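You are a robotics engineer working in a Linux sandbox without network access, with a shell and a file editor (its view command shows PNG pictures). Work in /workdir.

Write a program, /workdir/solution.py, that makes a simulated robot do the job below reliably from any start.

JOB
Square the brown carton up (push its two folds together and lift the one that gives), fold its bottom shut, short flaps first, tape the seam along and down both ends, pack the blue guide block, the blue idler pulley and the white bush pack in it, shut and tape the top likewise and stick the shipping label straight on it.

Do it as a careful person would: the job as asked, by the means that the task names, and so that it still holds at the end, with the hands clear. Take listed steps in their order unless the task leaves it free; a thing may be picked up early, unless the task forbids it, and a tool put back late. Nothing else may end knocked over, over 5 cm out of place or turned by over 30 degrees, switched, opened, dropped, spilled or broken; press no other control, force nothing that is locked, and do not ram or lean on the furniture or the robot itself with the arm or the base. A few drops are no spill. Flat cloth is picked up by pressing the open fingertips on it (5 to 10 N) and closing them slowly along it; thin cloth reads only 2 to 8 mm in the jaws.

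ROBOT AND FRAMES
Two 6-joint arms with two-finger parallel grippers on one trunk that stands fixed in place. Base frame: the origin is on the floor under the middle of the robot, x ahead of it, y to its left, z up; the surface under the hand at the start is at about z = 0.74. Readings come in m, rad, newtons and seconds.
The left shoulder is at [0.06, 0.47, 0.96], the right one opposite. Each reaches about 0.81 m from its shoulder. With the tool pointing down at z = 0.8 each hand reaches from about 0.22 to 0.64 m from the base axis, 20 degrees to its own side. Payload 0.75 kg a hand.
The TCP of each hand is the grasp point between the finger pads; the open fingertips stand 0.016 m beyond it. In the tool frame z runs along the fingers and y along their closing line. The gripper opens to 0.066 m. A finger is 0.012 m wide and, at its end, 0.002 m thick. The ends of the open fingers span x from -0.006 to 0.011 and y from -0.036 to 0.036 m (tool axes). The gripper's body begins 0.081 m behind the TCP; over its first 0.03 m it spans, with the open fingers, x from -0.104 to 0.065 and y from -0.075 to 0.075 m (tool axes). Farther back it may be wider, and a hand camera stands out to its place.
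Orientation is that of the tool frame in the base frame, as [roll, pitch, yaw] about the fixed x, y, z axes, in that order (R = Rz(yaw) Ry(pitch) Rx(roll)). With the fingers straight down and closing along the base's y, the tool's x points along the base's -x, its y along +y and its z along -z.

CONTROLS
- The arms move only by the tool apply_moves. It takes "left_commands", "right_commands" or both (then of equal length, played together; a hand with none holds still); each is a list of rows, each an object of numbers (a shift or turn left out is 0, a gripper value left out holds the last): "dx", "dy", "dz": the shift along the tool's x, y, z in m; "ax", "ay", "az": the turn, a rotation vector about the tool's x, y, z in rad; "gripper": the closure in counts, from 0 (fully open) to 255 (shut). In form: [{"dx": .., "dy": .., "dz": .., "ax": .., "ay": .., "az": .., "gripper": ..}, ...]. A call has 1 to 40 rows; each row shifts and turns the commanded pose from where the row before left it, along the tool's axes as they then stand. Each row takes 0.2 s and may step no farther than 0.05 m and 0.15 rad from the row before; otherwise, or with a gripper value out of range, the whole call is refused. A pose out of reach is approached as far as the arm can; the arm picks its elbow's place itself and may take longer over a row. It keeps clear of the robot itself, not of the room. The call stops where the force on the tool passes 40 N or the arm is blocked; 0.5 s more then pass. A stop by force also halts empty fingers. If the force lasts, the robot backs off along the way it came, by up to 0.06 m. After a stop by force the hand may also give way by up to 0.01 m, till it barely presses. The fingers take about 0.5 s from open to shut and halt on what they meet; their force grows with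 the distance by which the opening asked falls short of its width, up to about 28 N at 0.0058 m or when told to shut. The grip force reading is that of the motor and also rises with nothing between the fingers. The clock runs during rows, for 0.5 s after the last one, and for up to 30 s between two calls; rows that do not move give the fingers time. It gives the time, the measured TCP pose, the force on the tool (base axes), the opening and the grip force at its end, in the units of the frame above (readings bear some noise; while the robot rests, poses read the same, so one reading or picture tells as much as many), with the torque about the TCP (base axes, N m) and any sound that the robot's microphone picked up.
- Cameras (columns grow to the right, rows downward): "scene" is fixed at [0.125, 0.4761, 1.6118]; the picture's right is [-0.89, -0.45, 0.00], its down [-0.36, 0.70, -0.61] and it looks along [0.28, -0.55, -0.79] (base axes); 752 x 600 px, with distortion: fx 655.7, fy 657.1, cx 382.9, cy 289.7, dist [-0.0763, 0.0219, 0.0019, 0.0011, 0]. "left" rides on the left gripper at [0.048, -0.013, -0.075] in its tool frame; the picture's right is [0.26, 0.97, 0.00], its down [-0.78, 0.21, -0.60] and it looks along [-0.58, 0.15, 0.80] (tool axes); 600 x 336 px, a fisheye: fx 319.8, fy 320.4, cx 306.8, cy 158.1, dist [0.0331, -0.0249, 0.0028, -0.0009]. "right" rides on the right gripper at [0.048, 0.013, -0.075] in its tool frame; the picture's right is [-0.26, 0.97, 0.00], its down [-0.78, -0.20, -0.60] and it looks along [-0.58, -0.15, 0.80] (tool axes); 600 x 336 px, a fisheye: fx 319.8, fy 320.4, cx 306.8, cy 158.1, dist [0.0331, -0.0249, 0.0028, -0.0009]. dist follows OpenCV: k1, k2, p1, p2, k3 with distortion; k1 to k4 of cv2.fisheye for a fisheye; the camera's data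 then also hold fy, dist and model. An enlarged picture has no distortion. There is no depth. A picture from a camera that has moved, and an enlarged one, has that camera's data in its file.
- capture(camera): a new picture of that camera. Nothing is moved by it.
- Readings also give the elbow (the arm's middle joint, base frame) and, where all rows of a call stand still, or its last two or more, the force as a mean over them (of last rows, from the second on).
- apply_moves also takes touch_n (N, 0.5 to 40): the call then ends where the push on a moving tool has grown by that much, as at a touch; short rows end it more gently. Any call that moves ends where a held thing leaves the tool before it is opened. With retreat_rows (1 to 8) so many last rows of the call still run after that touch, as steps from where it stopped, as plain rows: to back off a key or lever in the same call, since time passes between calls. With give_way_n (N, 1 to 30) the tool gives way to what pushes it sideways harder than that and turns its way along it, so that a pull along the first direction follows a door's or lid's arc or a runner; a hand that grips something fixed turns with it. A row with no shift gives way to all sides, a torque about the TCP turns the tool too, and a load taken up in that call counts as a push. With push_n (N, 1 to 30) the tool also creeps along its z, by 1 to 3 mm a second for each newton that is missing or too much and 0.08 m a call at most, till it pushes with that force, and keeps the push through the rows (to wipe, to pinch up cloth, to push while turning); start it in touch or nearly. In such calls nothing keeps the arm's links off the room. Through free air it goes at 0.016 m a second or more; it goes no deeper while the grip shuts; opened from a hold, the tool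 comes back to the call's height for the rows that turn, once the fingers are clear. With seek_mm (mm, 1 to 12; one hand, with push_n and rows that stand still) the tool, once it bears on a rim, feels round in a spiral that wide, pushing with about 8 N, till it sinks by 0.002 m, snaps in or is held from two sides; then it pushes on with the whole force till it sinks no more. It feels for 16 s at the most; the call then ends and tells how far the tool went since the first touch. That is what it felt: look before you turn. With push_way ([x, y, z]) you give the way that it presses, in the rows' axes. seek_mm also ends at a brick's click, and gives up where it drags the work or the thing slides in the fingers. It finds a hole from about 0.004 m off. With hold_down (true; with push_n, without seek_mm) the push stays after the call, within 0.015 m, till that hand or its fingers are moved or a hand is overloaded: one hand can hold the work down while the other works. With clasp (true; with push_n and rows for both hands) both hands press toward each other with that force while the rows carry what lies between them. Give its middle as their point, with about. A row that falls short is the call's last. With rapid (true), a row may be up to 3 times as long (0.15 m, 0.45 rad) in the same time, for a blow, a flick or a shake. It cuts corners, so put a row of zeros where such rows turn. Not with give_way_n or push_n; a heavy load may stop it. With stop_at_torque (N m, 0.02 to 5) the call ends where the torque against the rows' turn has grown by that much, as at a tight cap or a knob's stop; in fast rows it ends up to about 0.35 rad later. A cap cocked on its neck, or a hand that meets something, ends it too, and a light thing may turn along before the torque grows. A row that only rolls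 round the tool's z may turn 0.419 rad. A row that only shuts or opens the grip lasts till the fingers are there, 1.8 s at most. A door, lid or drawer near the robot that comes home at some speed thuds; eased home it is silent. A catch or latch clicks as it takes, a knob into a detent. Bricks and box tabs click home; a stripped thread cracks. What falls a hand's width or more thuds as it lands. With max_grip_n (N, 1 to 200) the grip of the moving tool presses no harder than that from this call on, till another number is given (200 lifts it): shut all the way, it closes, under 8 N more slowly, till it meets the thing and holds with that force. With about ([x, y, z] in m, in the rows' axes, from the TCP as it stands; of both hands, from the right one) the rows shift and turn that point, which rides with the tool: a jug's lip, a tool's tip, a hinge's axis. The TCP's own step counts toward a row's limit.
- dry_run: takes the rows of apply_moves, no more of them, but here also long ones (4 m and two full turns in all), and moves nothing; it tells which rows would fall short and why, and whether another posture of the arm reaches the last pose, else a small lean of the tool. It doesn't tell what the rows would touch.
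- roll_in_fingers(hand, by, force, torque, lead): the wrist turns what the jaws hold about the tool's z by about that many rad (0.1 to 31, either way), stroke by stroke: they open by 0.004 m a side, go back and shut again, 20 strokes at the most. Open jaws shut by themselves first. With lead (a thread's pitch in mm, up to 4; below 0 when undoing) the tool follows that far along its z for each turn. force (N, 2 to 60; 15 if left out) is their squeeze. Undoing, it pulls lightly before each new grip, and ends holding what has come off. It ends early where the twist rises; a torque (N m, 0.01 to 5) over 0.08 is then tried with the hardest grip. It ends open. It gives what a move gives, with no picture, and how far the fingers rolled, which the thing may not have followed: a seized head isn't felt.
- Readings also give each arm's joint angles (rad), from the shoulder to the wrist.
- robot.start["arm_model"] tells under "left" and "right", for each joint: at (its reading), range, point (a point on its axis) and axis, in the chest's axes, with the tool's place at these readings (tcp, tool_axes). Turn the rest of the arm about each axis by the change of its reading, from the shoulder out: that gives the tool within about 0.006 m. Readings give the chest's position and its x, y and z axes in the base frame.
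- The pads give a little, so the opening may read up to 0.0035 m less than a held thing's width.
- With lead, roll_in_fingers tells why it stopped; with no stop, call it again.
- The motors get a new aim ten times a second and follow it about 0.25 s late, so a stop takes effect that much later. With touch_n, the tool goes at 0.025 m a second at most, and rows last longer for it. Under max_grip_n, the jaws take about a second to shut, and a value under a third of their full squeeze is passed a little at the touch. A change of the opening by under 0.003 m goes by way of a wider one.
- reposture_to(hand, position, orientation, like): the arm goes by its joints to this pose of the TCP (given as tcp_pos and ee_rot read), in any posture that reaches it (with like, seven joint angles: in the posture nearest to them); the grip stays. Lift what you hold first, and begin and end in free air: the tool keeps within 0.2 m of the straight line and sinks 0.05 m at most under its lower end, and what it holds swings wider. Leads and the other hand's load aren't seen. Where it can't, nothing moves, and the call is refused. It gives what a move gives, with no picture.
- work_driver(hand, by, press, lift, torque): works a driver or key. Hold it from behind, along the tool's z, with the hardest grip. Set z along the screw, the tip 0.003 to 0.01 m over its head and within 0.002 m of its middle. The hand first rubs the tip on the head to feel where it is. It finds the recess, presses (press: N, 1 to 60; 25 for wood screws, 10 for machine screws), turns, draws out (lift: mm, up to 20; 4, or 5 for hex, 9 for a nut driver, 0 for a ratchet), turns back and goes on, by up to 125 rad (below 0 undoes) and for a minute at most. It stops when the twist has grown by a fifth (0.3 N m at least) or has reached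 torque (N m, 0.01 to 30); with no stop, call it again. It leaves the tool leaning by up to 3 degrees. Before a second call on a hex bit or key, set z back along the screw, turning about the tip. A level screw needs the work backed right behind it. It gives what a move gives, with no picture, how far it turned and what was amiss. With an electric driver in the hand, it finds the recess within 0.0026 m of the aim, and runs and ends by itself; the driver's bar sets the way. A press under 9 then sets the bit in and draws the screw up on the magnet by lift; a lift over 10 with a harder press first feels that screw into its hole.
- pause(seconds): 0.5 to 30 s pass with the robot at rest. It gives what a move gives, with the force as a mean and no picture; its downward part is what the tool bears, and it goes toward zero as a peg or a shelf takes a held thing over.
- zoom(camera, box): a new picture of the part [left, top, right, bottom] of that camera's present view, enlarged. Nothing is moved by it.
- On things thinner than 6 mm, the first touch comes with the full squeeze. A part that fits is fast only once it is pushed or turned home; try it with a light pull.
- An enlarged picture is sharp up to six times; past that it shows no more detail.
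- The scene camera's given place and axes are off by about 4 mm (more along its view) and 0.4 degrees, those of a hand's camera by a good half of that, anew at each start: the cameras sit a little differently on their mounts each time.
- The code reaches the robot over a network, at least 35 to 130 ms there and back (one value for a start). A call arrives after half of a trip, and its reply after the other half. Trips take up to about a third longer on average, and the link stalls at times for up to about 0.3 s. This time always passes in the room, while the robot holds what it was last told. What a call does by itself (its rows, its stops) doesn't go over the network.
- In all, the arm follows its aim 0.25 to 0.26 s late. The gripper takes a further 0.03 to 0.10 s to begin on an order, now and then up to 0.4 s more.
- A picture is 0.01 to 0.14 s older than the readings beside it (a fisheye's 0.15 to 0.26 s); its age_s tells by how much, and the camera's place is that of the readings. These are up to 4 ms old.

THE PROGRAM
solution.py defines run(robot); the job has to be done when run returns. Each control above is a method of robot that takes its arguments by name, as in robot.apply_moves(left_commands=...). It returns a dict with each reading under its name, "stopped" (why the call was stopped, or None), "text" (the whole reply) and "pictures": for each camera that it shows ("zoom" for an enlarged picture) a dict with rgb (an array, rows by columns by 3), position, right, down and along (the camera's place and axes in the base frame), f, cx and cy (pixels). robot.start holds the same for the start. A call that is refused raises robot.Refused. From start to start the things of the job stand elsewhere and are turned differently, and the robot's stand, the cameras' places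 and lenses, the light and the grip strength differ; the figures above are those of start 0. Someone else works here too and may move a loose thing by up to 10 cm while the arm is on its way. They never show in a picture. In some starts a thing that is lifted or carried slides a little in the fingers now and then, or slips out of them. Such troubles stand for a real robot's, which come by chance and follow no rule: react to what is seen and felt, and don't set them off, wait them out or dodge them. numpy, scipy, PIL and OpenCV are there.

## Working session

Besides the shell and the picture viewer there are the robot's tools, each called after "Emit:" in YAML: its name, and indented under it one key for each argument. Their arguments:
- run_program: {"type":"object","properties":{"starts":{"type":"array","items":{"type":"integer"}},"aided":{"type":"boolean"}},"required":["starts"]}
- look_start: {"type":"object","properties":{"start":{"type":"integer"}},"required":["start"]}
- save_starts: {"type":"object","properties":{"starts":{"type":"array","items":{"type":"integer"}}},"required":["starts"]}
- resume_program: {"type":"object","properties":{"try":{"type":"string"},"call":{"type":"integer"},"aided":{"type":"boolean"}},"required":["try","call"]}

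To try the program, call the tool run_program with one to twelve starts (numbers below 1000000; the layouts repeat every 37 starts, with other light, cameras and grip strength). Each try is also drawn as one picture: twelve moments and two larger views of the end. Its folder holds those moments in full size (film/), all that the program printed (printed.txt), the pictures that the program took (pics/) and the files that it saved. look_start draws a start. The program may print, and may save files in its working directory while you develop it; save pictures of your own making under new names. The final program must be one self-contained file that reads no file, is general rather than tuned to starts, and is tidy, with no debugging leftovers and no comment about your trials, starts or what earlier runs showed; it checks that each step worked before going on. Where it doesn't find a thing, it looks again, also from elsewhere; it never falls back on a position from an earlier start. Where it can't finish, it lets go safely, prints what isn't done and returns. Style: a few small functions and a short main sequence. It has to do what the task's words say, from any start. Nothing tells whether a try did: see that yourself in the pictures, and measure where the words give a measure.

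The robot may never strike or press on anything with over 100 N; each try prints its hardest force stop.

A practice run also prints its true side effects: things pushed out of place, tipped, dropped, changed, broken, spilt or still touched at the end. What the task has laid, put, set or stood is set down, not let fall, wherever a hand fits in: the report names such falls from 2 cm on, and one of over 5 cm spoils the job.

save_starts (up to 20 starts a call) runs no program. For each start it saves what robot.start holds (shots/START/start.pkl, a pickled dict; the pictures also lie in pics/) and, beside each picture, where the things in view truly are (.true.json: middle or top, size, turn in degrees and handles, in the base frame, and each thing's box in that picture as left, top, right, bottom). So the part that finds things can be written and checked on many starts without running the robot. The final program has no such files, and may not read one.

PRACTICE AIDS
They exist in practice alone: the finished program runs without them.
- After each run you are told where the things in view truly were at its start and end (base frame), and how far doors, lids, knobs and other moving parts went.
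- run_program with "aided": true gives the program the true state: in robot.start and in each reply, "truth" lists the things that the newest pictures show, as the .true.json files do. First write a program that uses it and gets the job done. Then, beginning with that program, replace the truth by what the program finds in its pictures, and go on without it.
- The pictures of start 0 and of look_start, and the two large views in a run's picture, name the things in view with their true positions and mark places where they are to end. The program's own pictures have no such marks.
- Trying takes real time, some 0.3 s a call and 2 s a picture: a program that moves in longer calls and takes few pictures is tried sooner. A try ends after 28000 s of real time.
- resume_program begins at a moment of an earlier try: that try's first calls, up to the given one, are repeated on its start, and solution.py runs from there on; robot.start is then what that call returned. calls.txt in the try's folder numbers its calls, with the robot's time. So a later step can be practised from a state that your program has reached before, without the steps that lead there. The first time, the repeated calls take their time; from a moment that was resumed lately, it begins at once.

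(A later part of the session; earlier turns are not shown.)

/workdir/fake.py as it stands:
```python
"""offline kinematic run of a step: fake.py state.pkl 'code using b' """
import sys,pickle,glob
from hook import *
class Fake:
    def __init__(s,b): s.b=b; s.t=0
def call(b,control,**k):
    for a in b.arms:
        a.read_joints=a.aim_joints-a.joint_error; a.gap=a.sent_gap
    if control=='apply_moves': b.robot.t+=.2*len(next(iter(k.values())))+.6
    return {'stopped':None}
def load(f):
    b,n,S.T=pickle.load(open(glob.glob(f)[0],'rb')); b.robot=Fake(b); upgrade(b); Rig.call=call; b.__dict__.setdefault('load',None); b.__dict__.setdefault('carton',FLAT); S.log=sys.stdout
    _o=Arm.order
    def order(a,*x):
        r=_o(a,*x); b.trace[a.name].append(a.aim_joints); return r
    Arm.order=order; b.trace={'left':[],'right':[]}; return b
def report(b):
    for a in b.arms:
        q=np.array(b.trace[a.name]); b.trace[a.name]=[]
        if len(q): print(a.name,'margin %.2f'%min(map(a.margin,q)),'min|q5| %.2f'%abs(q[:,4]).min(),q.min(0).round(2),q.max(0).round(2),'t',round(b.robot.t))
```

```bash
cd /workdir; cat lg.sh; grep -n "STEP\|step" runs/128_start146/log.txt | head -30; ls runs/128_start146/state; cat src/d_goods.py src/i_pack.py
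```

```text
#!/bin/bash
# lg.sh run [from-call] [lines]
f=$(ls -d /workdir/runs/$1* | head -1)/log.txt
awk -v n=${2:-0} '/^\[/{k=substr($1,2)+0} k>=n' $f | grep -v ' pic \|stand_clear' | sed '/^Traceback/,$d' | sed -E 's/s [a-z_<>]+ \|/ |/; s/ \|\| / /' | cut -c1-260 | head -${3:-60}
587:RETRY step 9 call 464: the guide block does not go into the carton
767:FAILED step 9 call 609 1364s: the guide block does not go into the carton C 372,-5,792 y17 up90 p-0 w88 bb90 fb90 lb90 rb92
770:    try: steps[i][1](b,*steps[i][2:])
780:    say(f'RETRY step {i} call {S.n}:',e); log('   ','<'.join(f'{f.name}:{f.lineno}' for f in traceback.extract_tb(e.__traceback__)[1:])); let_go(b); steps[i][1](b,*steps[i][2:])
0@0.pkl
1@52.pkl
2@72.pkl
3@165.pkl
4@201.pkl
5@209.pkl
6@227.pkl
7@248.pkl
8@298.pkl
9@319.pkl
# ------------------------------------------------------------------ the goods

FEEDER = cuboid((-0.057, 0.087), (-0.06, 0.06), (0, LABEL_HEIGHT + 0.003))
WORK_ZONE = cuboid((0.1, 0.53), (-0.7, 0.17), (TABLE - 0.1, TABLE + 0.1))
PACKING, OPEN_BOX = Place(0.37, 0, 20), standing_box(WALL + CARD, 0, 0, 0).corners
GRIP_HEIGHT = 0.008


def survey(bench):
    """Find the edges of the table and the things of the job."""
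    bench.stand_clear(WHOLE_TABLE)
    grid = level_grid(vec(0.5, 0.2, TABLE), 80, 0.005)
    bare = cv2.medianBlur(bench.look().sample("table", grid), 5) > 0.5
    bench.table_front = grid[0, bare.sum(axis=0) > 20, 0].min()
    bench.table_left = grid[bare.sum(axis=1) > 20, 0, 1].max()
    for thing in (LABEL, *GOODS):
        bench.places[thing.name] = Place(0.42, 0.15, 0)
        bench.find([thing], 0.4, 90)
    bench.places[GUN.name] = Place(0.52, -0.55, 15)
    _, bench.gun_home = find_gun(bench)


def hand_points(gap):
    """Points on the outside of the hand, from between its fingertips."""
    fingers = [(x * (0.006 + 0.36 * up), side * (gap / 2 + thickness), -up) for up in np.arange(0, 0.08, 0.007)
               for thickness in (0.1 * up, 0.003 + 0.43 * up) for x in (-1, 0, 1) for side in (-1, 1)]
    return np.vstack([fingers, HAND_BODY, cylinder(0, 0, 0.04, (-0.16, -0.19, -0.22))])


def hand_room(pose, solids):
    """How far the hand keeps from the solids at the pose and on its way there."""
    return clearance(np.vstack([pose.backed(back).to_world(hand_points(pose.gap)) for back in (0, 0.05)]), solids)


def obstacles(bench, thing):
    """The solids that the hand has to keep off when it handles this thing."""
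    others = [LABEL._replace(solids=[FEEDER]), bench.carton, *GOODS]
    return [bench.places[other.name].to_world(other.corners) for other in others if other.name != thing.name]


def grips(thing):
    """Ways to hold the thing across its width, in its own frame, each with how far it is from plain and central."""
    length, width, _ = thing.size
    play = 0.6 * (length - width)
    for yaw, offset, lean in itertools.product(range(0, 360, 180 if play > 0.005 else 20), {0, play, -play}, (0, 25, -25)):
        grip = Pose(vec(offset, 0, GRIP_HEIGHT), pointing(yaw, 90 + lean), min(OPEN, width + 0.016))
        yield grip, abs(offset) / 20 + abs(lean) / 20000


def gripping(place, grip, cant=0):
    """Where the hand is when it holds a thing at the place by this grip; a canted hand reaches farther."""
    return Pose(place.to_world(grip.tip + 0.012 * abs(sin(cant)) * Z), place.axes @ turn(X, cant) @ grip.axes, grip.gap)


def grasps(arm, thing, place):
    """The poses in which the arm can take the thing, each with the grip that it gives and how awkward it is."""
    for (grip, oddness), cant in itertools.product(grips(thing), (0, 12, -12, 24, -24)):
        pose = gripping(place, grip, cant)
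        joints = arm.posture_for([pose.backed(0.06), pose, pose.but(0.04 * Z + 0.005 * unit(pose.tip - arm.shoulder))])
        if joints is not None:
            yield pose, grip, oddness + (abs(joints[5]) + 4 * abs(cant)) / 20000


def best_grasp(bench, thing, place):
    """The pose with most room for the hand, and the grip that it gives."""
    def merit(pose, _, awkwardness):
        room = hand_room(pose, solids)
        return min(room, 0.004) + min(room, 0.02) / 50 - awkwardness

    solids, options = obstacles(bench, thing), list(grasps(bench.left, thing, place))
    if not options:
        raise Failed(f"the {thing.name} is out of reach")
    return max(options, key=lambda option: merit(*option))[:2]


def packing_place(bench):
    return PACKING.clear_of(bench.places[LABEL.name].to_world(FEEDER), OPEN_BOX, 0.03, (-0.042, 0.008))


def is_hemmed_in(bench, thing, place):
    """Whether the label's feeder and the carton, where that is packed, leave the hand no room at the thing."""
    solids = bench.places[LABEL.name].to_world(FEEDER), packing_place(bench).to_world(OPEN_BOX)
    return all(hand_room(pose, solids) < 0.004 for pose, _, _ in grasps(bench.left, thing, place))


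def leans(arm, pose, most):
    """Turns that lean the tool farther and farther away from the shoulder."""
    across = turn(Z, bearing(pose.tip - arm.shoulder)) @ Y
    return [turn(across, -lean) for lean in range(0, most + 1, 4)]


def within_reach(arm, poses, *then, most=64):
    """The poses, leant as far as the arm's reach demands."""
    options = ([pose.but(axes=lean @ pose.axes) for pose in poses] for lean in leans(arm, poses[0], most))
    return next((leant for leant in options if arm.reaches(*leant, *then)), poses)


def overhead(arm, pose, height):
    return within_reach(arm, [pose.slack(height * Z, speed=FAST)], pose)[0]


def hovering(arm, grasp, height):
    """A pose much like the grasp, but higher, in which the hand's camera sees the spot of the grasp."""
    options = (Pose(grasp.tip + 0.05 * axes[:, 0], axes, OPEN).backed(-height / axes[2, 2])
               for axes in leans(arm, grasp, 40) @ grasp.axes)
    return next((pose for pose in options if arm.reaches(pose, grasp)), overhead(arm, grasp, height))


def find_good(bench, thing):
    return bench.find(SHAPES[thing.name], 0.4, 90)


def hover_and_look(bench, thing):
    """Find the thing and look at it once more from above; give its shape and place."""
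    def sight(view):
        return identify(view, SHAPES[thing.name], (place, 0.03, 90))

    arm = bench.left
    for _ in range(4):
        shape, place = find_good(bench, thing)
        grasp, _ = best_grasp(bench, shape, place)
        bench.travel({arm: [hovering(arm, grasp, bench.headroom - TABLE), grasp]}, bench.headroom)
        sighting = sight(bench.look(arm)) or sight(bench.look_closely(arm, place.at(), bench.headroom - TABLE + 0.13))
        if sighting:
            return sighting
    return find_good(bench, thing)


def holds(bench):
    return bench.load is not None and abs(bench.left.gap - bench.load[0].size[1] + 0.002) < 0.007


def first_lift(bench, thing, place):
    """The shift that takes the thing off the table and, where it lies by the feeder, out from under the label."""
    feeder = bench.places[LABEL.name]
    room = gap_between(place.to_world(thing.corners), feeder.to_world(FEEDER))
    return 0.033 * Z + np.clip(0.035 - room, 0, 0.025) * unit(place.at() - feeder.at())


def pick(bench, thing, unless=None):
    """Lift the thing with the left hand, and note its shape and the grip as the load; say whether that was done."""
    arm = bench.left
    for _ in range(6):
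        shape, place = hover_and_look(bench, thing)
        if unless and unless(bench, shape, place):
            return False
        grasp, grip = best_grasp(bench, shape, place)
        approach = [overhead(arm, grasp.backed(0.05), 0.08), grasp.backed(0.035 + shape.roll / 3000)]
        bench.perform({arm: approach}, bench.headroom)
        if bench.settle(arm):
            bench.move({arm: [grasp.but(speed=SLOW)]})
        if arm.pose.tip[2] < grasp.tip[2] + 0.011:
            shut, out = grasp.but(gap=SHUT), first_lift(bench, shape, place)
            rising = within_reach(arm, [shut.but(out), shut.but(out + 0.09 * Z)])
            bench.move({arm: [*[shut] * 4, shut.but(out * Z, speed=SLOW), *rising]})
            bench.load = shape, grip.but(gap=SHUT)
            if holds(bench):
                return True
            bench.load = None
            if arm.gap > 0.01:
                bench.move({arm: [shut.but(out * Z), shut.but(0.005 * Z, speed=SLOW), grasp.but(0.005 * Z, gap=OPEN)]})
        bench.move({arm: [pose.but(gap=OPEN) for pose in approach[::-1]]})
    raise Failed(f"the {thing.name} cannot be picked up")


def free_spot(bench, shape, grip, taken):
    """A place beside the work zone with room for the thing, and the hand's pose there: canted, to lay a tipped thing flat."""
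    def merit(place, pose):
        corners = place.to_world(np.vstack([shape.corners, shape.corners + (0, -0.05 * (pose.axes.T @ place.axes)[2, 1], 0)]))
        margin = min(corners[:, 0].min() - bench.table_front, bench.table_left - corners[:, 1].max(),
                     clearance(corners, [WORK_ZONE]) + 0.01)
        if margin < 0.012 or not bench.left.reaches(pose.backed(0.04), pose, pose.but(0.12 * Z)):
            return -1
        plain = Pose(place.at(z=GRIP_HEIGHT), pointing(bearing(pose.axes[:, 1]) - 90, 90), OPEN)
        room = min(hand_room(pose.but(gap=OPEN), solids), hand_room(plain, solids),
                   *(gap_between(corners, solid) for solid in solids))
        return min(room, 0.03) + min(margin, 0.03) / 3 - place.y / 100

    solids = [*obstacles(bench, shape), *taken, packing_place(bench).to_world(OPEN_BOX)]
    places = [Place(*spot) for spot in cuboid(np.arange(0.3, 0.57, 0.02), np.arange(0.2, 0.5, 0.02), (0, 90, 180, 270))]
    options = [(place, gripping(place, grip, cant)) for place in places for cant in ((44, -44) if shape.roll else [0])]
    return max(options, key=lambda option: merit(*option))


def set_aside(bench, *taken):
    """Put the load of the left hand down where there is room. A spot where it stays above the table is taken."""
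    arm, (shape, grip) = bench.left, bench.load
    place, down = free_spot(bench, shape, grip, taken)
    above, down, away = down.but(0.122 * Z), down.but(0.002 * Z), down.backed(0.04, gap=OPEN, speed=SLOW)
    bench.travel({arm: [above, down]}, bench.headroom)
    if holds(bench):
        bench.move({arm: [down.but(0.04 * Z), down.but(push=-2 * Z, speed=SLOW)]})
        if arm.pose.tip[2] > down.tip[2] + 0.013 and not shape.roll and len(taken) < 2:
            bench.move({arm: [above]})
            return set_aside(bench, *taken, place.to_world(shape.corners))
        bench.move({arm: [arm.aim.slack(gap=OPEN)] * 2 + [away, overhead(arm, away, 0.09)]})
    bench.places[shape.name], bench.load = place, None


def in_the_way(bench, thing):
    place = bench.places[thing.name]
    return clearance(place.to_world(thing.corners), [WORK_ZONE]) < -0.01 or is_hemmed_in(bench, thing, place)


def clear_goods(bench):
    """Move the goods away from where the carton is worked on."""
    for _ in range(9):
        pending = [thing for thing in GOODS if in_the_way(bench, thing)]
        if not pending:
            return
        pick(bench, max(pending, key=lambda thing: bench.places[thing.name].y))
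        set_aside(bench)
        for thing in GOODS:
            find_good(bench, thing)
    raise Failed("the goods cannot be moved out of the way")
# ------------------------------------------------------------------ packing

STOW_LEAN, HAND_WAIST = 20, vec(-0.02, 0, -0.107)
BERTHS = {BLOCK.name: (1, -0.01, 0, -0.018), PULLEY.name: (-1, -0.018, -15, 0), PACK.name: (-1, 0.014, 5, -0.026)}


def turn_over(bench):
    """Roll the carton onto its taped side, which the tape on its end then shows."""
    for _ in range(3):
        carry(bench, Clasp(find_box(bench, BOTTOM_UP, FLAPS_DOWN), 0.12, 40, 20), Clasp(packing_place(bench), 0.069, -140, -40))
        place = find_box(bench, UPRIGHT, FLAPS_UP)
        view = view_of_end(bench, bench.left, place, 0.08)
        if shows_tape(view, place, [HALF_LENGTH + CARD], 0.015 + TAPE_LEG / 2):
            return
        if not shows_tape(view, place, [HALF_LENGTH + CARD], BOTTOM_UP - TAPE_LEG):
            break
    raise Failed("the carton cannot be turned over")


def stowing(thing, box):
    """The way to the thing's berth, out of the flaps' swing. The hand is so wide that it enters one side at a time."""
    def at(height, across, pitch, slid=0):
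        axes = box.axes @ turn(Y, -side * STOW_LEAN) @ pointing(-90, 90 + pitch)
        return Pose(box.at(side * across, along + slid, height) - axes @ HAND_WAIST * (1, 1, 0), axes, speed=SLOW)

    (side, along, last_pitch, slide), (length, width, _) = BERTHS[thing.name], thing.size
    floor = 2 * CARD + GRIP_HEIGHT + (width * sin(STOW_LEAN) + length * abs(sin(last_pitch)) / 2) / 2
    return [at(0.24, 0, -16, 0.025), at(0.22, 0, -16, 0.02), at(0.17, 0, -12, 0.01), at(0.145, 0.007, -10), at(0.118, 0.007, -8),
            at(0.095, -0.006, -6), at(0.06, -0.004, last_pitch), at(floor + 0.011, -0.001, last_pitch),
            at(floor + 0.011, -0.001, last_pitch, slide), at(floor, 0, last_pitch, slide)]


def stow(bench, box):
    """Set the load of the left hand down in the carton; say whether it got there."""
    arm, thing = bench.left, bench.load[0]
    way = stowing(thing, box)
    bench.travel({arm: way}, way[0].tip[2])
    if not holds(bench):
        return False
    bench.move({arm: way[:2]})
    bench.settle(arm)
    bench.move({arm: way[2:]})
    arrived = holds(bench) and arm.pose.tip[2] < way[-1].tip[2] + 0.011
    if arrived:
        bench.move({arm: [way[-1].but(gap=thing.size[1] + 0.011)] * 3})
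        bench.load = None
    bench.move({arm: [pose for pose in way[-4::-1] if pose.tip[2] > arm.pose.tip[2]] or way[:1]})
    return arrived


def lies_inside(bench, thing, box):
    """Whether the thing shows in the carton, apart from those that were packed before it."""
    view, solids = bench.look_closely(bench.left, box.at(), 0.36), []
    for good in GOODS:
        sighting = identify(view, [shape._replace(proof=0.45) for shape in SHAPES[good.name]], (box, 0.1, 90))
        inside = sighting and (np.abs(box.to_local(sighting[1].at())[:2]) < (HALF_WIDTH, HALF_LENGTH)).all()
        if good is thing:
            return inside and clearance(sighting[1].at(z=0.01)[None], solids) > 0.005
        if inside:
            solids.append(sighting[1].to_world(sighting[0].corners))


def fetch(bench, thing):
    """Pick the thing up, after moving the carton off if need be; say whether it can go straight in."""
    if not pick(bench, thing, unless=is_hemmed_in):
        placed(bench, STATION, UPRIGHT, FLAPS_UP)
        pick(bench, thing)
        return False
    shape, grip = bench.load
    return not shape.roll and not grip.tip[0] and grip.axes[2, 2] < -0.99


def pack(bench, thing):
    for _ in range(7):
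        box = measured(bench, placed(bench, packing_place(bench), UPRIGHT, FLAPS_UP))
        stowed = fetch(bench, thing) and stow(bench, box)
        if holds(bench):
            set_aside(bench)
        elif stowed or lies_inside(bench, thing, box):
            bench.places[thing.name] = box
            return
    raise Failed(f"the {thing.name} does not go into the carton")
```

View /workdir/runs/128_start146/film.png

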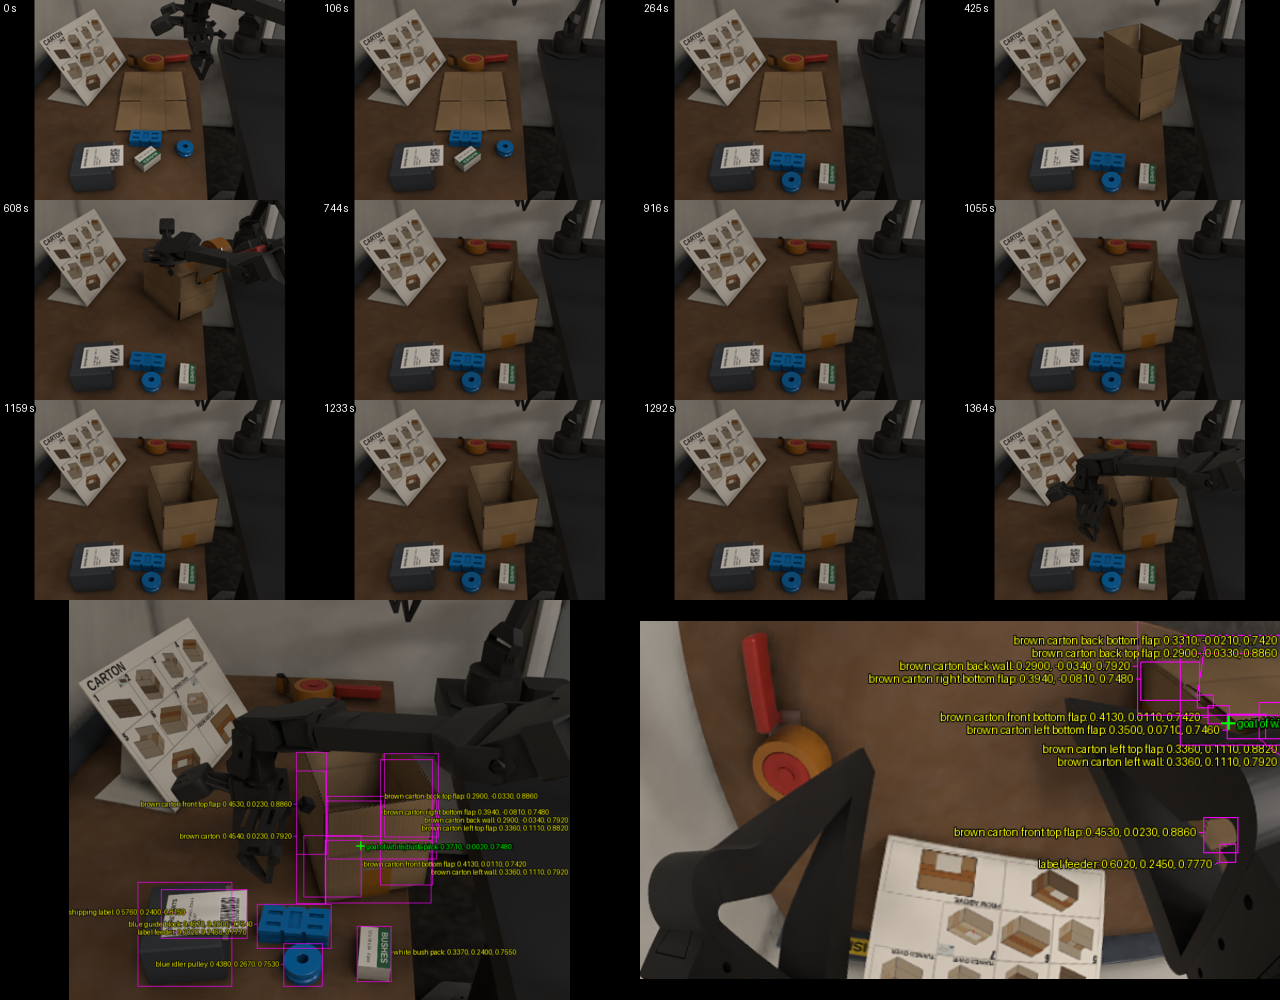

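```bash
cd /workdir; ./lg.sh 128_start146 325 26; cat tmp/mc_spot.py
```

```text
[326] 755 | l 330,471,1051 e -0,1,1 f 3,0,0 o66 C 372,-5,792 y17 up90 p-0 w88
    see carton190/0 376,1 y19.0 m0.76 ERR 4,7 y1.8
    see guide block28/0 464,200 y0.0 m0.84 ERR 6,4 y1.0
    see guide block28/0 464,200 y0.0 m0.84 ERR 6,4 y1.0
    see guide block52/90 463,210 y0.0 m0.82 ERR 5,14 y1.0
    see guide block52/90 463,210 y0.0 m0.82 ERR 5,14 y1.0
[330] 761 | l 414,200,980 e -0,-0,-3 f -3,3,-1 o66 C 372,-5,792 y17 up90 p0 w88 bb90 fb90 lb90
    see guide block28/0 461,202 y-0.5 m0.92 ERR 3,6 y0.5
    see guide block52/90 450,212 y-0.5 m0.55 ERR -8,16 y0.5
[333] 766 | l 494,192,880 e 2,1,0 f -0,-0,2 o66 C 372,-5,792 y17 up90 p0 w88 bb90 fb90 lb90
[334] 767 | l 491,195,781 e -1,0,-3 f 1,-2,1 o66 C 372,-5,792 y17 up90 p-0 w88 bb90 fb90 lb90 rb92
[335] 768 | l 490,201,748 e -2,-1,-3 f -0,-1,7 o66 C 372,-5,792 y17 up90 p-0 w88 bb90 fb90 lb90 rb92
[336] 771 | l 470,192,866 e -2,-3,-7 f 1,0,-3 o54 <block 34,-4,-7 t1> C 372,-5,792 y17 up90 p-0 w88 bb90 fb90 lb90 rb92
[337] 775 | l 490,201,864 e -1,1,-6 f -1,2,-2 o54 <block 32,-4,-6 t11> C 372,-5,792 y17 up90 p-0 w88 bb90 fb90 lb90 rb92
[338] 776 | l 491,201,748 e -0,1,-2 f -0,-1,5 o53 <block 34,-4,-9 t6> <pulley 53,66,-4 t0> C 372,-5,792 y17 up90 p-0 w88 bb90 fb90 lb90 rb92
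[339] 779 | l 490,201,869 e -1,1,-9 f 0,-0,-2 o66 C 372,-5,792 y17 up90 p-0 w88 bb90 fb90 lb90 rb92
    see carton190/0 379,4 y17.5 m0.89 ERR 7,10 y0.3
    see carton190/0 379,4 y17.5 m0.88 ERR 7,10 y0.3
[343] 790 | l 343,0,1072 e 1,-0,-5 f -2,3,-1 o66 C 372,-5,792 y17 up90 p0 w88 bb90 fb90 lb90
[346] 796 | l 330,469,1050 e -0,-1,-0 f 4,-1,1 o66 C 372,-5,792 y17 up90 p-0 w88
    see carton190/0 379,-0 y18.5 m0.77 ERR 7,5 y1.3
    see guide block28/0 464,203 y0.0 m0.82 ERR 7,4 y0.0
    see guide block28/0 463,203 y0.0 m0.83 ERR 6,4 y0.0
    see guide block52/90 462,214 y0.5 m0.80 ERR 5,15 y0.5
    see guide block52/90 462,214 y0.5 m0.80 ERR 5,15 y0.5
[350] 805 | l 414,203,980 e 0,-0,-3 f -3,4,-1 o66 C 372,-5,792 y17 up90 p0 w88 bb90 fb90 lb90
import sys; sys.path.insert(0,'/workdir')
from fake import *
import sol,json,multiprocessing,re
TB={}
for f in glob.glob('runs/1*_start*/state/2@*'):
    b=pickle.load(open(f,'rb'))[0]; k=int(re.findall(r'start(\d+)',f)[0])%37; TB[k]=max(TB.get(k,(0,0)),(b.table_left,b.table_front))
def one(a):
    n,cap=a; b=load('runs/081_start0/state/2@*'); S.log=open(os.devnull,'w'); T={}; out=[]
    for f in glob.glob(f'shots/{n}/pics/*.true.json'):
        d=json.load(open(f)); T.update({t['name']:t for t in (d if isinstance(d,list) else d['things'])})
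    b.places.update(tplaces(T)); b.table_front=TB[n][1]; b.table_left=min(cap,TB[n][0])
    Bench.look=lambda s,arm=None:type("V",(),{"blank":lambda *a:0})()
    sol.locate=lambda v,t,p,r,s:(p,1 if not t.roll else 0); sol.holds=lambda b:b.load is not None
    fs=sol.free_spot
    def spot(b,sh,g,*k):
        p,d=fs(b,sh,g,*k); so=[*obstacles(b,sh),packing_place(b).to_world(OPEN_BOX)]; c=p.to_world(sh.corners)
        r=min(gap_between(c,s) for s in so),hand_room(d.but(gap=OPEN),so),b.table_left-c[:,1].max(),c[:,0].min()-b.table_front
        if min(r)<.006: out.append(f'{sh.name} {mm(p[:2])} y{p.yaw:.0f} r {mm(r)}')
        return p,d
    sol.free_spot=spot
    try:
        clear_goods(b); b.carton=standing_box(UPRIGHT,0,0,0); b.places['carton']=packing_place(b)
        for th in GOODS:
            g,grip=best_grasp(b,th,b.places[th.name]); r=hand_room(g,obstacles(b,th))
            if r<.004 or grip.tip[0] or grip.axes[2,2]>-.99: out.append(f'PICK {th.name} {r*1000:.0f} off {grip.tip[0]:.3f} {grip.axes[2,2]:.2f}')
            b.places[th.name]=b.places['carton']
    except Failed as e: out.append('FAIL '+str(e))
    return n,mm([b.table_left,b.table_front]),out
if __name__=='__main__':
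    with multiprocessing.Pool(4,maxtasksperchild=1) as P:
        for r in P.map(one,[(n,float(c)) for c in sys.argv[1:] for n in range(37)],1):
            if r[2]: print(*r)
```

```bash
cd /workdir; cat src/b_vision.py src/c_bench.py
```

```text
# ------------------------------------------------------------------ the things

HALF_LENGTH, HALF_WIDTH, WALL, FLAP, CARD = 0.12, 0.085, 0.101, 0.085, 0.0035
FOLD, FLAT_SIDE, SLOT = HALF_LENGTH + HALF_WIDTH, WALL / 2 + FLAP, HALF_LENGTH - HALF_WIDTH
LABEL_HEIGHT = 0.075
ROLLER = vec(0.11, -0.061, 0.029)


class Thing(NamedTuple):
    """Something to look for: its colour, its convex parts, and the merit and share of marking that prove it."""
    name: str
    colour: str
    solids: list
    proof: float = 0.6
    marking: float = 0
    roll: float = 0

    @property
    def corners(self):
        return np.vstack(self.solids)

    @property
    def size(self):
        return np.ptp(self.corners, axis=0)

    def tipped(self, roll, pitch=0):
        """The thing as it rests on another of its sides."""
        solids = [(solid - self.size * Z / 2) @ (turn(Y, pitch) @ turn(X, roll)).T for solid in self.solids]
        lowest = np.vstack(solids)[:, 2].min()
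        return self._replace(solids=[solid - lowest * Z for solid in solids], roll=roll)


BLOCK = Thing("guide block", "blue", [cuboid((-0.052, 0.052), (-0.026, 0.026), (0, 0.028))])
PULLEY = Thing("idler pulley", "blue", [cylinder(0, 0, 0.027, (0, 0.026))])
PACK = Thing("bush pack", "pale", [cuboid((-0.035, 0.035), (-0.0225, 0.0225), (0, 0.03))])
GOODS = BLOCK, PULLEY, PACK
LABEL = Thing("label", "white", [cuboid((-0.057, 0.057), (-0.038, 0.038), [LABEL_HEIGHT])])
FLAT = Thing("carton", "card", [cuboid((-FLAT_SIDE, FLAT_SIDE), (-0.203, 0.203), (0.002, 0.011))], 0.4)
ROLL = cylinder(0, 0, 0.054, (0.005, 0.053))
GUN = Thing("tape gun", "gun", [ROLL, cuboid((-0.188, -0.06), (-0.038, -0.016), (0.014, 0.044))], 0.45, 0.1)
UNDER_PLATE = GUN._replace(solids=[ROLL[ROLL[:, 1] > 0.01], np.minimum(GUN.solids[1], (-0.083, 1, 1))])
SHAPES = {BLOCK.name: [BLOCK, BLOCK.tipped(90)],
          PULLEY.name: [PULLEY, PULLEY.tipped(90)],
          PACK.name: [PACK, PACK.tipped(90), PACK.tipped(90, 90)],
          GUN.name: [GUN, UNDER_PLATE.tipped(180), GUN.tipped(90, -6), GUN.tipped(-90, -21)]}


def lying_tube(angle):
    """The carton opened by an angle, in the frame in which it lay flat."""
    lower = cuboid((-FLAT_SIDE, FLAT_SIDE), (-SLOT, FOLD), [0.002])
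    return Thing("carton", "card", [np.vstack([lower, lower + 2 * HALF_WIDTH * vec(0, -cos(angle), sin(angle))])], 0.4)


def standing_box(top, short, far, near):
    """The carton on end, with its upper short flaps and each long one folded in by these angles."""
    def side(xs, ys, inwards, angle):
        hinge = cuboid(xs, ys, [top])
        return cuboid(xs, ys, (0, top)), np.vstack([hinge, hinge + FLAP * (sin(angle) * inwards + cos(angle) * Z)])

    width, length = (vec(-1, 1) * (half + 0.7 * CARD) for half in (HALF_WIDTH, HALF_LENGTH))
    bottom = [cuboid(width, length, [0])] if top < WALL + FLAP else []
    return Thing("carton", "card", [*side(width, length[1:], -Y, short), *side(width, length[:1], Y, short),
                                    *side(width[1:], length, -X, far), *side(width[:1], length, X, near), *bottom], 0.4)


# ------------------------------------------------------------------ vision

def tones(picture):
    """Brightness, warmth and yellowness; shade changes only the first."""
    red, green, blue = np.log(cv2.GaussianBlur(picture["rgb"].astype(np.float32), (0, 0), 1) + 4).transpose(2, 0, 1)
    return green, red - blue, 2 * green - red - blue


def table_tint(picture):
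    """Warmth and yellowness of the table top as this camera renders them."""
    light, warm, yellow = tones(picture)
    plain = (np.abs(yellow - np.median(yellow)) < 0.15) & (light > 3.3)
    brown = plain & (warm > np.percentile(warm[plain], 93) - 0.2)
    return vec(np.median(warm[brown]), np.percentile(yellow[brown], 33))


def colour_maps(picture, tint):
    """For each colour 1 where it shows, more at a marking, -1 where it does not and 0 where the robot may hide it."""
    light, warm, yellow = tones(picture)
    warm, yellow = warm - tint[0], yellow - tint[1]
    brown = np.abs(warm) < 0.22
    light = light - np.median(light[brown & (np.abs(yellow) < 0.04)])
    grey = (np.abs(warm + 0.62) < 0.36) & (np.abs(yellow) < 0.25)
    hidden = cv2.morphologyEx(grey.astype(np.uint8), cv2.MORPH_OPEN, np.ones((7, 7))) > 0
    green = (yellow > 0.35) & (np.abs(warm + 0.8) < 0.4)
    tape, red = (yellow > 0.2) & (warm > np.maximum(0.25, yellow - 0.05)), (yellow < -0.4) & (warm > 0.1)
    white = cv2.morphologyEx((grey & (light > 0.6)).astype(np.uint8), cv2.MORPH_CLOSE, np.ones((5, 5))) > 0
    elsewhere = np.where(hidden, 0.0, -1.0)
    return {"light": light,
            "warm": warm,
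            "yellow": yellow,
            "shown": 1.0 - hidden,
            "table": 1.0 * (brown & (np.abs(yellow) < 0.06) & (light < 0.35)),
            "card": np.where((warm > -0.22) & ~tape, np.clip(yellow / 0.045 - 1, -1, 1), 0),
            "blue": np.where(warm < -1.2, 1, elsewhere),
            "pale": np.where(green, 3, np.where(grey & (light > -0.3), 1, elsewhere)),
            "white": np.where(white, 1.0, -1.0),
            "tape": cv2.morphologyEx(1.0 * tape, cv2.MORPH_CLOSE, np.ones((11, 11))),
            "gun": np.where(red, 2, np.where(tape, 1, elsewhere))}


class View:
    """A picture, and where its camera truly was."""

    def __init__(self, picture, tint, table_left, arm=None):
        self.picture, self.table_left, self.arm, self.maps = picture, table_left, arm, colour_maps(picture, tint)
        self.mount = np.array(picture["position"]), np.column_stack([picture[k] for k in ("right", "down", "along")])
        if arm:
            self.read_joints = arm.read_joints
            self.mount = (arm.read_axes.T @ (self.mount[0] - arm.read_tcp) - TIP_BEYOND_TCP * Z,
                          arm.read_axes.T @ self.mount[1])

    def correct(self, scene_error):
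        (position, axes), error = self.mount, self.arm.camera_error if self.arm else scene_error
        self.position, self.axes = position + axes @ error[:3], axes @ rotation(error[3:])
        if self.arm:
            tool = self.arm.forward(self.read_joints + self.arm.joint_error)
            self.position, self.axes = tool.to_world(self.position), tool.axes @ self.axes
        return self

    def project(self, points):
        lens, k = self.picture, self.picture["dist"]
        x, y, z = np.moveaxis((points - self.position) @ self.axes, -1, 0)
        if lens.get("model") == "fisheye":
            off = np.hypot(x, y) + 1e-9
            angle = np.arctan2(off, z)
            gain = angle * np.polyval([*k[::-1], 1], np.minimum(angle, 1.4) ** 2) / off
            u, v = x * gain, y * gain
        else:
            x, y = x / z, y / z
            square = x * x + y * y
            gain = 1 + k[0] * square + k[1] * square ** 2 + 2 * (k[2] * y + k[3] * x)
            u, v = x * gain + k[3] * square, y * gain + k[2] * square
        return np.array([v * lens["fy"] + lens["cy"], u * lens["f"] + lens["cx"]])

    def sample(self, colour, points):
        return map_coordinates(self.maps[colour], self.project(points), order=1, output=np.float32)

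    def blank(self, colour, solid):
        """Take no notice of a colour where the solid stands."""
        cv2.fillConvexPoly(self.maps[colour], cv2.convexHull(self.project(solid)[::-1].T.astype(np.int32)), 0)

    def along_rays(self, points, height):
        """Where the lines of sight through the points are at this height."""
        rays = points - self.position
        return self.position + rays * ((height - self.position[2]) / rays[..., 2])[..., None]


def level_grid(centre, half, cell):
    steps = np.arange(-half, half + 1) * cell
    return centre + np.stack([*np.meshgrid(steps, steps), np.zeros((steps.size, steps.size))], axis=-1)


def silhouette(view, thing, place, centre, half, cell):
    """The cells of a level grid that the thing covers in the view, and a rim around them."""
    inside = np.zeros((2 * half + 1, 2 * half + 1), np.float32)
    for solid in thing.solids:
        cells = (view.along_rays(place.to_world(solid), centre[2]) - centre)[:, :2] / cell + half
        cv2.fillConvexPoly(inside, cv2.convexHull(np.round(cells * 16).astype(np.int32)), 1, shift=4)
    width = half // 10 * 2 + 1
    return inside, cv2.dilate(inside, cv2.getStructuringElement(cv2.MORPH_ELLIPSE, (width, width))) - inside


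def match(view, thing, place, reach, yaws, half):
    """Slide and turn the thing's silhouette over the view; give the best place, its merit and the cell size."""
    centre = place.at(z=thing.corners[:, 2].mean())
    turned = np.vstack([place._replace(yaw=yaw).to_world(thing.corners) for yaw in yaws])
    cell = 1.15 * np.abs(view.along_rays(turned, centre[2]) - centre).max() / half
    slack = int(reach / cell) + 1
    grid = level_grid(centre, half + slack, cell)
    patch = view.sample(thing.colour, grid) * (grid[..., 1] < view.table_left + 0.03)
    results, rim_weight = [], 3 if reach > 0.1 and not thing.marking else 1
    for yaw in yaws:
        inside, rim = silhouette(view, thing, place._replace(yaw=yaw), centre, half, cell)
        _, score, _, (column, row) = cv2.minMaxLoc(cv2.matchTemplate(patch, inside - rim_weight * rim, cv2.TM_CCORR))
        window = patch[row:row + len(inside), column:column + len(inside)]
        plain = np.clip(3 * cv2.blur(np.minimum(window, 1), (7, 7)), -1, 1)
        merit = np.average(plain, weights=inside) - np.average(plain > 0.6, weights=rim)
        merit *= np.average(window > 1, weights=inside) >= thing.marking
        results.append((score, merit, Place(place.x + (column - slack) * cell, place.y + (row - slack) * cell, yaw)))
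    _, merit, place = max(results)
    return place, merit, cell


def locate(view, thing, place, reach, swing):
    """Find the thing within a reach and a swing of a place. Merit 1 is a whole, clean outline."""
    for half, step, next_swing in (20, 10, swing), (30, 6, 8), (60, 2, 2.5), (120, 0.5, 0):
        yaws = place.yaw + step * np.arange(-(swing // step), swing // step + 1)
        place, merit, cell = match(view, thing, place, reach, yaws, half)
        reach, swing = 4 * cell, min(swing, next_swing)
    return place._replace(yaw=wrap(place.yaw)), merit


def identify(view, shapes, *searches):
    """The shape that fits the view best and its place, or None. A search is a place, a reach and a swing."""
    sightings = [(shape, *locate(view, shape, *search)) for shape in shapes for search in searches if view]
    proven = [(shape, seen, merit) for shape, seen, merit in sightings if merit > shape.proof]
    return max(proven, key=lambda sighting: sighting[2])[:2] if proven else None
# ------------------------------------------------------------------ the bench

HIGH, PARKED = 1.0, 1.05
MIDDLE = Place(0.45, -0.15, 0)
WHOLE_TABLE = cuboid((0.32, 0.6), (-0.55, -0.33, -0.1, 0.1, 0.3), [TABLE])


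def folded(arm, waist):
    return Pose(vec(*arm.shoulder[:2], PARKED) + 0.27 * turn(Z, waist) @ X, pointing(waist, 90), OPEN)


def is_folded(arm, waist):
    return norm(folded(arm, waist).tip - arm.aim.tip) < 0.015


def sight_clearance(arm, joints, eye, points):
    """How far the arm stays from the lines of sight to the points."""
    bones = arm.skeleton(joints)[0]
    body = np.linspace(bones[:-1], bones[1:], 6).reshape(-1, 1, 3)
    return norm(body - np.linspace(eye, points, 30).reshape(-1, 3)).min()


def eye_pose(arm, eye, target, roll):
    """The pose in which the hand's camera is at the eye and sees the target between the open fingers."""
    sight = unit(target - eye)
    axes = turn(sight, roll) @ frame(sight, target - arm.shoulder + Z) @ frame(vec(-0.72, 0.19 * arm.side, 0.66), -X).T
    return Pose(eye - axes @ (0.048, -0.013 * arm.side, -0.091), axes, OPEN)


class Bench(Rig):
    """The robot with its cameras, and where things were last seen."""

    def __init__(self, robot):
        super().__init__(robot)
        scene = robot.start["pictures"]["scene"]
        self.tints = {camera: table_tint(scene) for camera in ("scene", "left", "right")}
        self.scene_eye, self.scene_error = np.array(scene["position"]), np.zeros(6)
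        self.places, self.carton = {}, FLAT
        self.table_front, self.table_left = -np.inf, np.inf
        self.gun_home = self.load = None

    @property
    def headroom(self):
        """The height at which the fingertips pass over everything on the table."""
        return TABLE + max(0.14, self.carton.size[2] + 0.045)

    def look(self, arm=None):
        """A view from the arm's camera, or else from the scene camera."""
        name = arm.name if arm else "scene"
        self.wait(0.6)
        picture = self.call("capture", camera=name)["pictures"][name]
        return View(picture, self.tints[name], self.table_left, arm).correct(self.scene_error)

    def fold_up(self, *arms):
        """Take the arms up and out of each other's way."""
        self.travel({arm: [folded(arm, 0)] for arm in arms if not is_folded(arm, np.degrees(arm.joints[0]))}, PARKED)

    def stand_clear(self, points):
        """Fold both arms up where they hide none of the points from the scene camera."""
        def merit(arm, waist):
            joints = arm.posture_for([folded(arm, waist)])
            room = sight_clearance(arm, joints, self.scene_eye, points)
            return min(room, 0.09) - 0.003 * abs(joints[0] - arm.joints[0])

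        waists = {arm: max(arm.side * vec(-105, -20, 0, 10, 40), key=lambda waist: merit(arm, waist)) for arm in self.arms}
        self.travel({arm: [folded(arm, waist)] for arm, waist in waists.items() if not is_folded(arm, waist)}, PARKED)

    def look_closely(self, arm, target, height, rolls=(0, 40, -40, 90, -90), aside=0, back=0.05):
        """A view of the target from the arm's camera, or None where the arm cannot bring it there."""
        home = turn(Z, bearing(arm.shoulder - target)) @ X
        for nearer, roll in itertools.product(np.arange(0, 0.5, 0.04), rolls):
            pose = eye_pose(arm, target + back * turn(Z, aside) @ home + nearer * home + height * Z, target, roll)
            joints = arm.posture_for([pose])
            if joints is not None and 0.25 < abs(joints[4]) < 1.9 and pose.tip[0] < 0.58 and pose.tip[1] > -0.62:
                self.travel({arm: [pose]}, HIGH)
                return self.look(arm)
        return None

    def views_of(self, points):
        """The scene with the arms out of it, then the table spot by spot from their cameras."""
        self.stand_clear(points)
        yield self.look()
        middle = points.mean(axis=0)
        for target in middle, *sorted(WHOLE_TABLE, key=lambda spot: norm(spot - middle)):
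            arm = min(self.arms, key=lambda arm: norm(arm.shoulder - target))
            self.fold_up(self.other(arm))
            yield self.look_closely(arm, target, 0.38)

    def find(self, shapes, reach, swing):
        """Which of its shapes a thing has now and where it is, sought around where it was."""
        name, place = shapes[0].name, self.places[shapes[0].name]
        for view in self.views_of(place.to_world(shapes[0].corners)):
            if view and name != FLAT.name:
                view.blank(shapes[0].colour, self.places[FLAT.name].to_world(self.carton.corners))
            sighting = identify(view, shapes, (place, reach, swing), (place, reach / 5, swing / 5))
            if sighting:
                self.places[name] = sighting[1]
                return sighting
        raise Failed(f"the {name} is not to be seen")


# ------------------------------------------------------------------ calibration

def flat_outline():
    """Points on the edges of the flat carton's upper layer, and the outward normals there."""
    short, long, crease = FLAT_SIDE - CARD, FLAT_SIDE, WALL / 2
    end, near, far = FOLD - CARD, SLOT + 0.0045, SLOT - 0.0045
    edges = [((0, FOLD), (crease, FOLD), Y), ((crease, end), (short, end), Y), ((short, end), (short, near), X),
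             ((short, near), (crease, near), -Y), ((crease, far), (long, far), Y), ((long, far), (long, -end), X),
             ((long, -end), (crease, -end), -Y), ((crease, -FOLD), (0, -FOLD), -Y)]
    half = np.array([((x, y, np.interp(y, (SLOT, FOLD), (0.013, 0.0075))) + 0.0012 * normal, normal)
                     for a, b, normal in edges for x, y in np.linspace(a, b, int(norm(vec(*a) - b) / 0.008))[1:-1]])
    return np.concatenate([half, half * (-1, 1, 1)]).swapaxes(0, 1)


OUTLINE, OUTWARD = flat_outline()
VIEWPOINTS = [(0.34, -130, 0, 0), (0.29, -75, -40, 0.2), (0.4, -25, 40, 0),
              (0.29, 25, 0, 0.3), (0.38, 75, 40, 0.2), (0.31, 130, -20, 0)]
JOINT_SPREAD = vec(0.02, 0.017, 0.016, 0.055, 0.017, 0.03)
CAMERA_SPREAD = vec(0.004, 0.004, 0.007, 0.007, 0.007, 0.007)
ERROR_SPREAD = np.r_[np.tile(np.r_[JOINT_SPREAD, 0.55 * CAMERA_SPREAD], 2), CAMERA_SPREAD, 0.1, 0.1, 20]


def edge_rays(view, place, reach):
    """Which outline points show as edges near where the place puts them, and the camera's rays to them."""
    points, normals = place.to_world(OUTLINE), OUTWARD @ place.axes.T
    probes = points + np.linspace(-reach, reach, 60)[:, None, None] * normals

    def beyond(colour, distance):
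        return view.sample(colour, probes + distance * normals)

    if reach > 0.015:
        drop = sum(beyond("card", -distance) - beyond("card", distance) for distance in (0.002, 0.005, 0.008)) - 4
    else:
        drop = np.exp(beyond("light", -0.002)) - np.exp(beyond("light", 0.002)) - 0.15
        drop *= (beyond("card", -0.005) > -0.3) & (np.sum(unit(view.position - points) * normals, axis=1) < 0.35)
    edges = probes[drop.argmax(axis=0), np.arange(len(points))]
    good = (drop.max(axis=0) > 0) & (view.sample("shown", edges + 0.006 * normals) > 0.9)
    return good, (edges[good] - view.position) @ view.axes


def fit_errors(bench, views, place):
    """Find the joint and camera errors that make all views agree on the flat carton; say whether they do."""
    def adopt(scaled):
        errors = scaled * ERROR_SPREAD
        for arm, own in zip(bench.arms, errors[:24].reshape(2, 12)):
            arm.joint_error, arm.camera_error = own[:6], own[6:]
        bench.scene_error = errors[24:30]
        for view in views:
            view.correct(bench.scene_error)
        return Place(*(errors[30:] + place))

    def misses(scaled):
        now, lengths = adopt(scaled), []
        for view, (good, rays) in zip(views, sightings):
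            hits = now.to_local(view.along_rays(view.position + rays @ view.axes.T, TABLE + OUTLINE[good, 2]))
            lengths.append(np.sum((hits - OUTLINE[good]) * OUTWARD[good], axis=1))
        return np.concatenate(lengths)

    def cost(scaled):
        miss = misses(scaled)
        return np.r_[miss / np.sqrt(1 + np.abs(miss) / (0.2 * reach)) / 0.002, scaled]

    scaled = np.zeros(len(ERROR_SPREAD))
    for reach in 0.03, 0.02, 0.01, 0.005:
        seen = adopt(scaled)
        sightings = [edge_rays(view, locate(view, FLAT, seen, 0.09, 12)[0] if reach > 0.025 else seen, reach) for view in views]
        scaled = least_squares(cost, scaled, ftol=1e-4).x
    bench.places[FLAT.name] = adopt(scaled)
    return np.percentile(np.abs(misses(scaled)), 75) < 0.0016 and np.percentile([good.mean() for good, _ in sightings], 25) > 0.25


def find_flat(bench, reach):
    """The flat carton, with its y towards the fold that is nearer to the slots in its upper side."""
    (_, place), view = bench.find([FLAT], reach, 90), bench.look()
    slots = vec(*(cuboid((-0.12, -0.1, -0.08, 0.08, 0.1, 0.12), [y], [0.012]) for y in np.arange(0.02, 0.05, 0.001)))
    bench.places[FLAT.name] = min(place, place._replace(yaw=wrap(place.yaw + 180)),
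                                  key=lambda turned: view.sample("light", turned.to_world(slots)).mean(axis=1).min())
    return bench.places[FLAT.name]


def match_tints(bench, arm, views, scene):
    """Take the table's tint in a hand's camera from the spots where the scene camera sees it bare."""
    grid = level_grid(MIDDLE.at(), 50, 0.01)
    bare = grid[cv2.blur(scene.sample("table", grid), (7, 7)) > 0.7]
    warm, yellow = (np.concatenate([view.sample(tone, bare) for view in views]) for tone in ("warm", "yellow"))
    in_view = warm != 0
    plain = in_view & (np.abs(warm - np.percentile(warm[in_view], 80)) < 0.25)
    bench.tints[arm.name] += vec(np.median(warm[plain]), np.median(yellow[plain]))
    for view in views:
        view.maps = colour_maps(view.picture, bench.tints[arm.name])


def calibrate(bench):
    """Learn where the hands and cameras truly are by looking at the flat carton from many sides."""
    bench.places[FLAT.name] = MIDDLE
    for twist in 0, 25, -25:
        place, views = find_flat(bench, 0.4), [bench.look()]
        for arm in bench.arms:
            own = list(filter(None, [bench.look_closely(arm, place.at(), height, roll + twist + vec(0, 20, -20), aside, back)
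                                     for height, roll, aside, back in VIEWPOINTS]))
            match_tints(bench, arm, own, views[0])
            views += own
            bench.fold_up(arm)
        if find_flat(bench, 0.2).is_near(place, 0.005, 2) and fit_errors(bench, views, place):
            for arm in bench.arms:
                arm.aim_here()
            return
    raise Failed("the cameras do not agree on the flat carton")
```

```bash
cd /workdir; cat > tmp/tl.py <<'E'
import sys; sys.path.insert(0,'/workdir')
from fake import *
import re
R={}
for f in sorted(glob.glob('runs/1[0-9][0-9]_start*/state/2@*')):
    try: b=pickle.load(open(f,'rb'))[0]
    except Exception as e: continue
    n=int(re.findall(r'start(\d+)',f)[0]); R.setdefault(n%37,{})[n]=(round(b.table_left*1000),round(b.table_front*1000))
for k in sorted(R): print(k,R[k])
E
python3 tmp/tl.py
```

```text
0 {148: (455, 220)}
1 {38: (455, 275), 112: (455, 270), 149: (455, 275)}
2 {39: (460, 315), 113: (455, 325), 150: (465, 330)}
3 {40: (410, 215), 114: (405, 210), 151: (405, 220)}
4 {41: (460, 225), 115: (505, 225), 152: (505, 225)}
5 {42: (515, 230), 116: (520, 230), 153: (505, 225)}
6 {43: (410, 275), 117: (410, 280), 154: (410, 280)}
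7 {44: (455, 280), 118: (455, 280), 155: (465, 275)}
8 {45: (340, 235), 119: (460, 230), 156: (465, 230)}
9 {46: (405, 285), 120: (415, 280)}
10 {47: (505, 285)}
11 {48: (400, 220)}
12 {49: (495, 235), 160: (435, 245)}
13 {50: (510, 215)}
14 {51: (510, 225)}
15 {52: (410, 330), 126: (460, 325)}
16 {127: (500, 280)}
17 {17: (445, 240), 54: (445, 245)}
18 {18: (455, 235), 129: (455, 230)}
19 {19: (395, 265), 56: (510, 285), 130: (515, 285)}
20 {20: (450, 230), 131: (450, 235)}
21 {21: (405, 275), 132: (395, 270)}
22 {22: (350, 185), 133: (355, 190)}
23 {23: (445, 230), 134: (450, 230)}
24 {61: (520, 225), 135: (510, 235)}
25 {25: (395, 245), 136: (465, 235)}
26 {26: (450, 220), 137: (450, 230)}
27 {27: (460, 235), 138: (455, 230)}
28 {28: (510, 275), 139: (505, 270)}
29 {66: (355, 270), 140: (350, 270)}
30 {67: (450, 230), 141: (455, 225)}
31 {31: (400, 230), 142: (395, 235)}
32 {69: (400, 330), 143: (400, 320)}
33 {33: (410, 285), 144: (405, 290)}
34 {34: (400, 270), 71: (405, 275), 145: (360, 280)}
35 {35: (405, 285), 146: (340, 285)}
36 {36: (405, 265), 147: (415, 280)}
```

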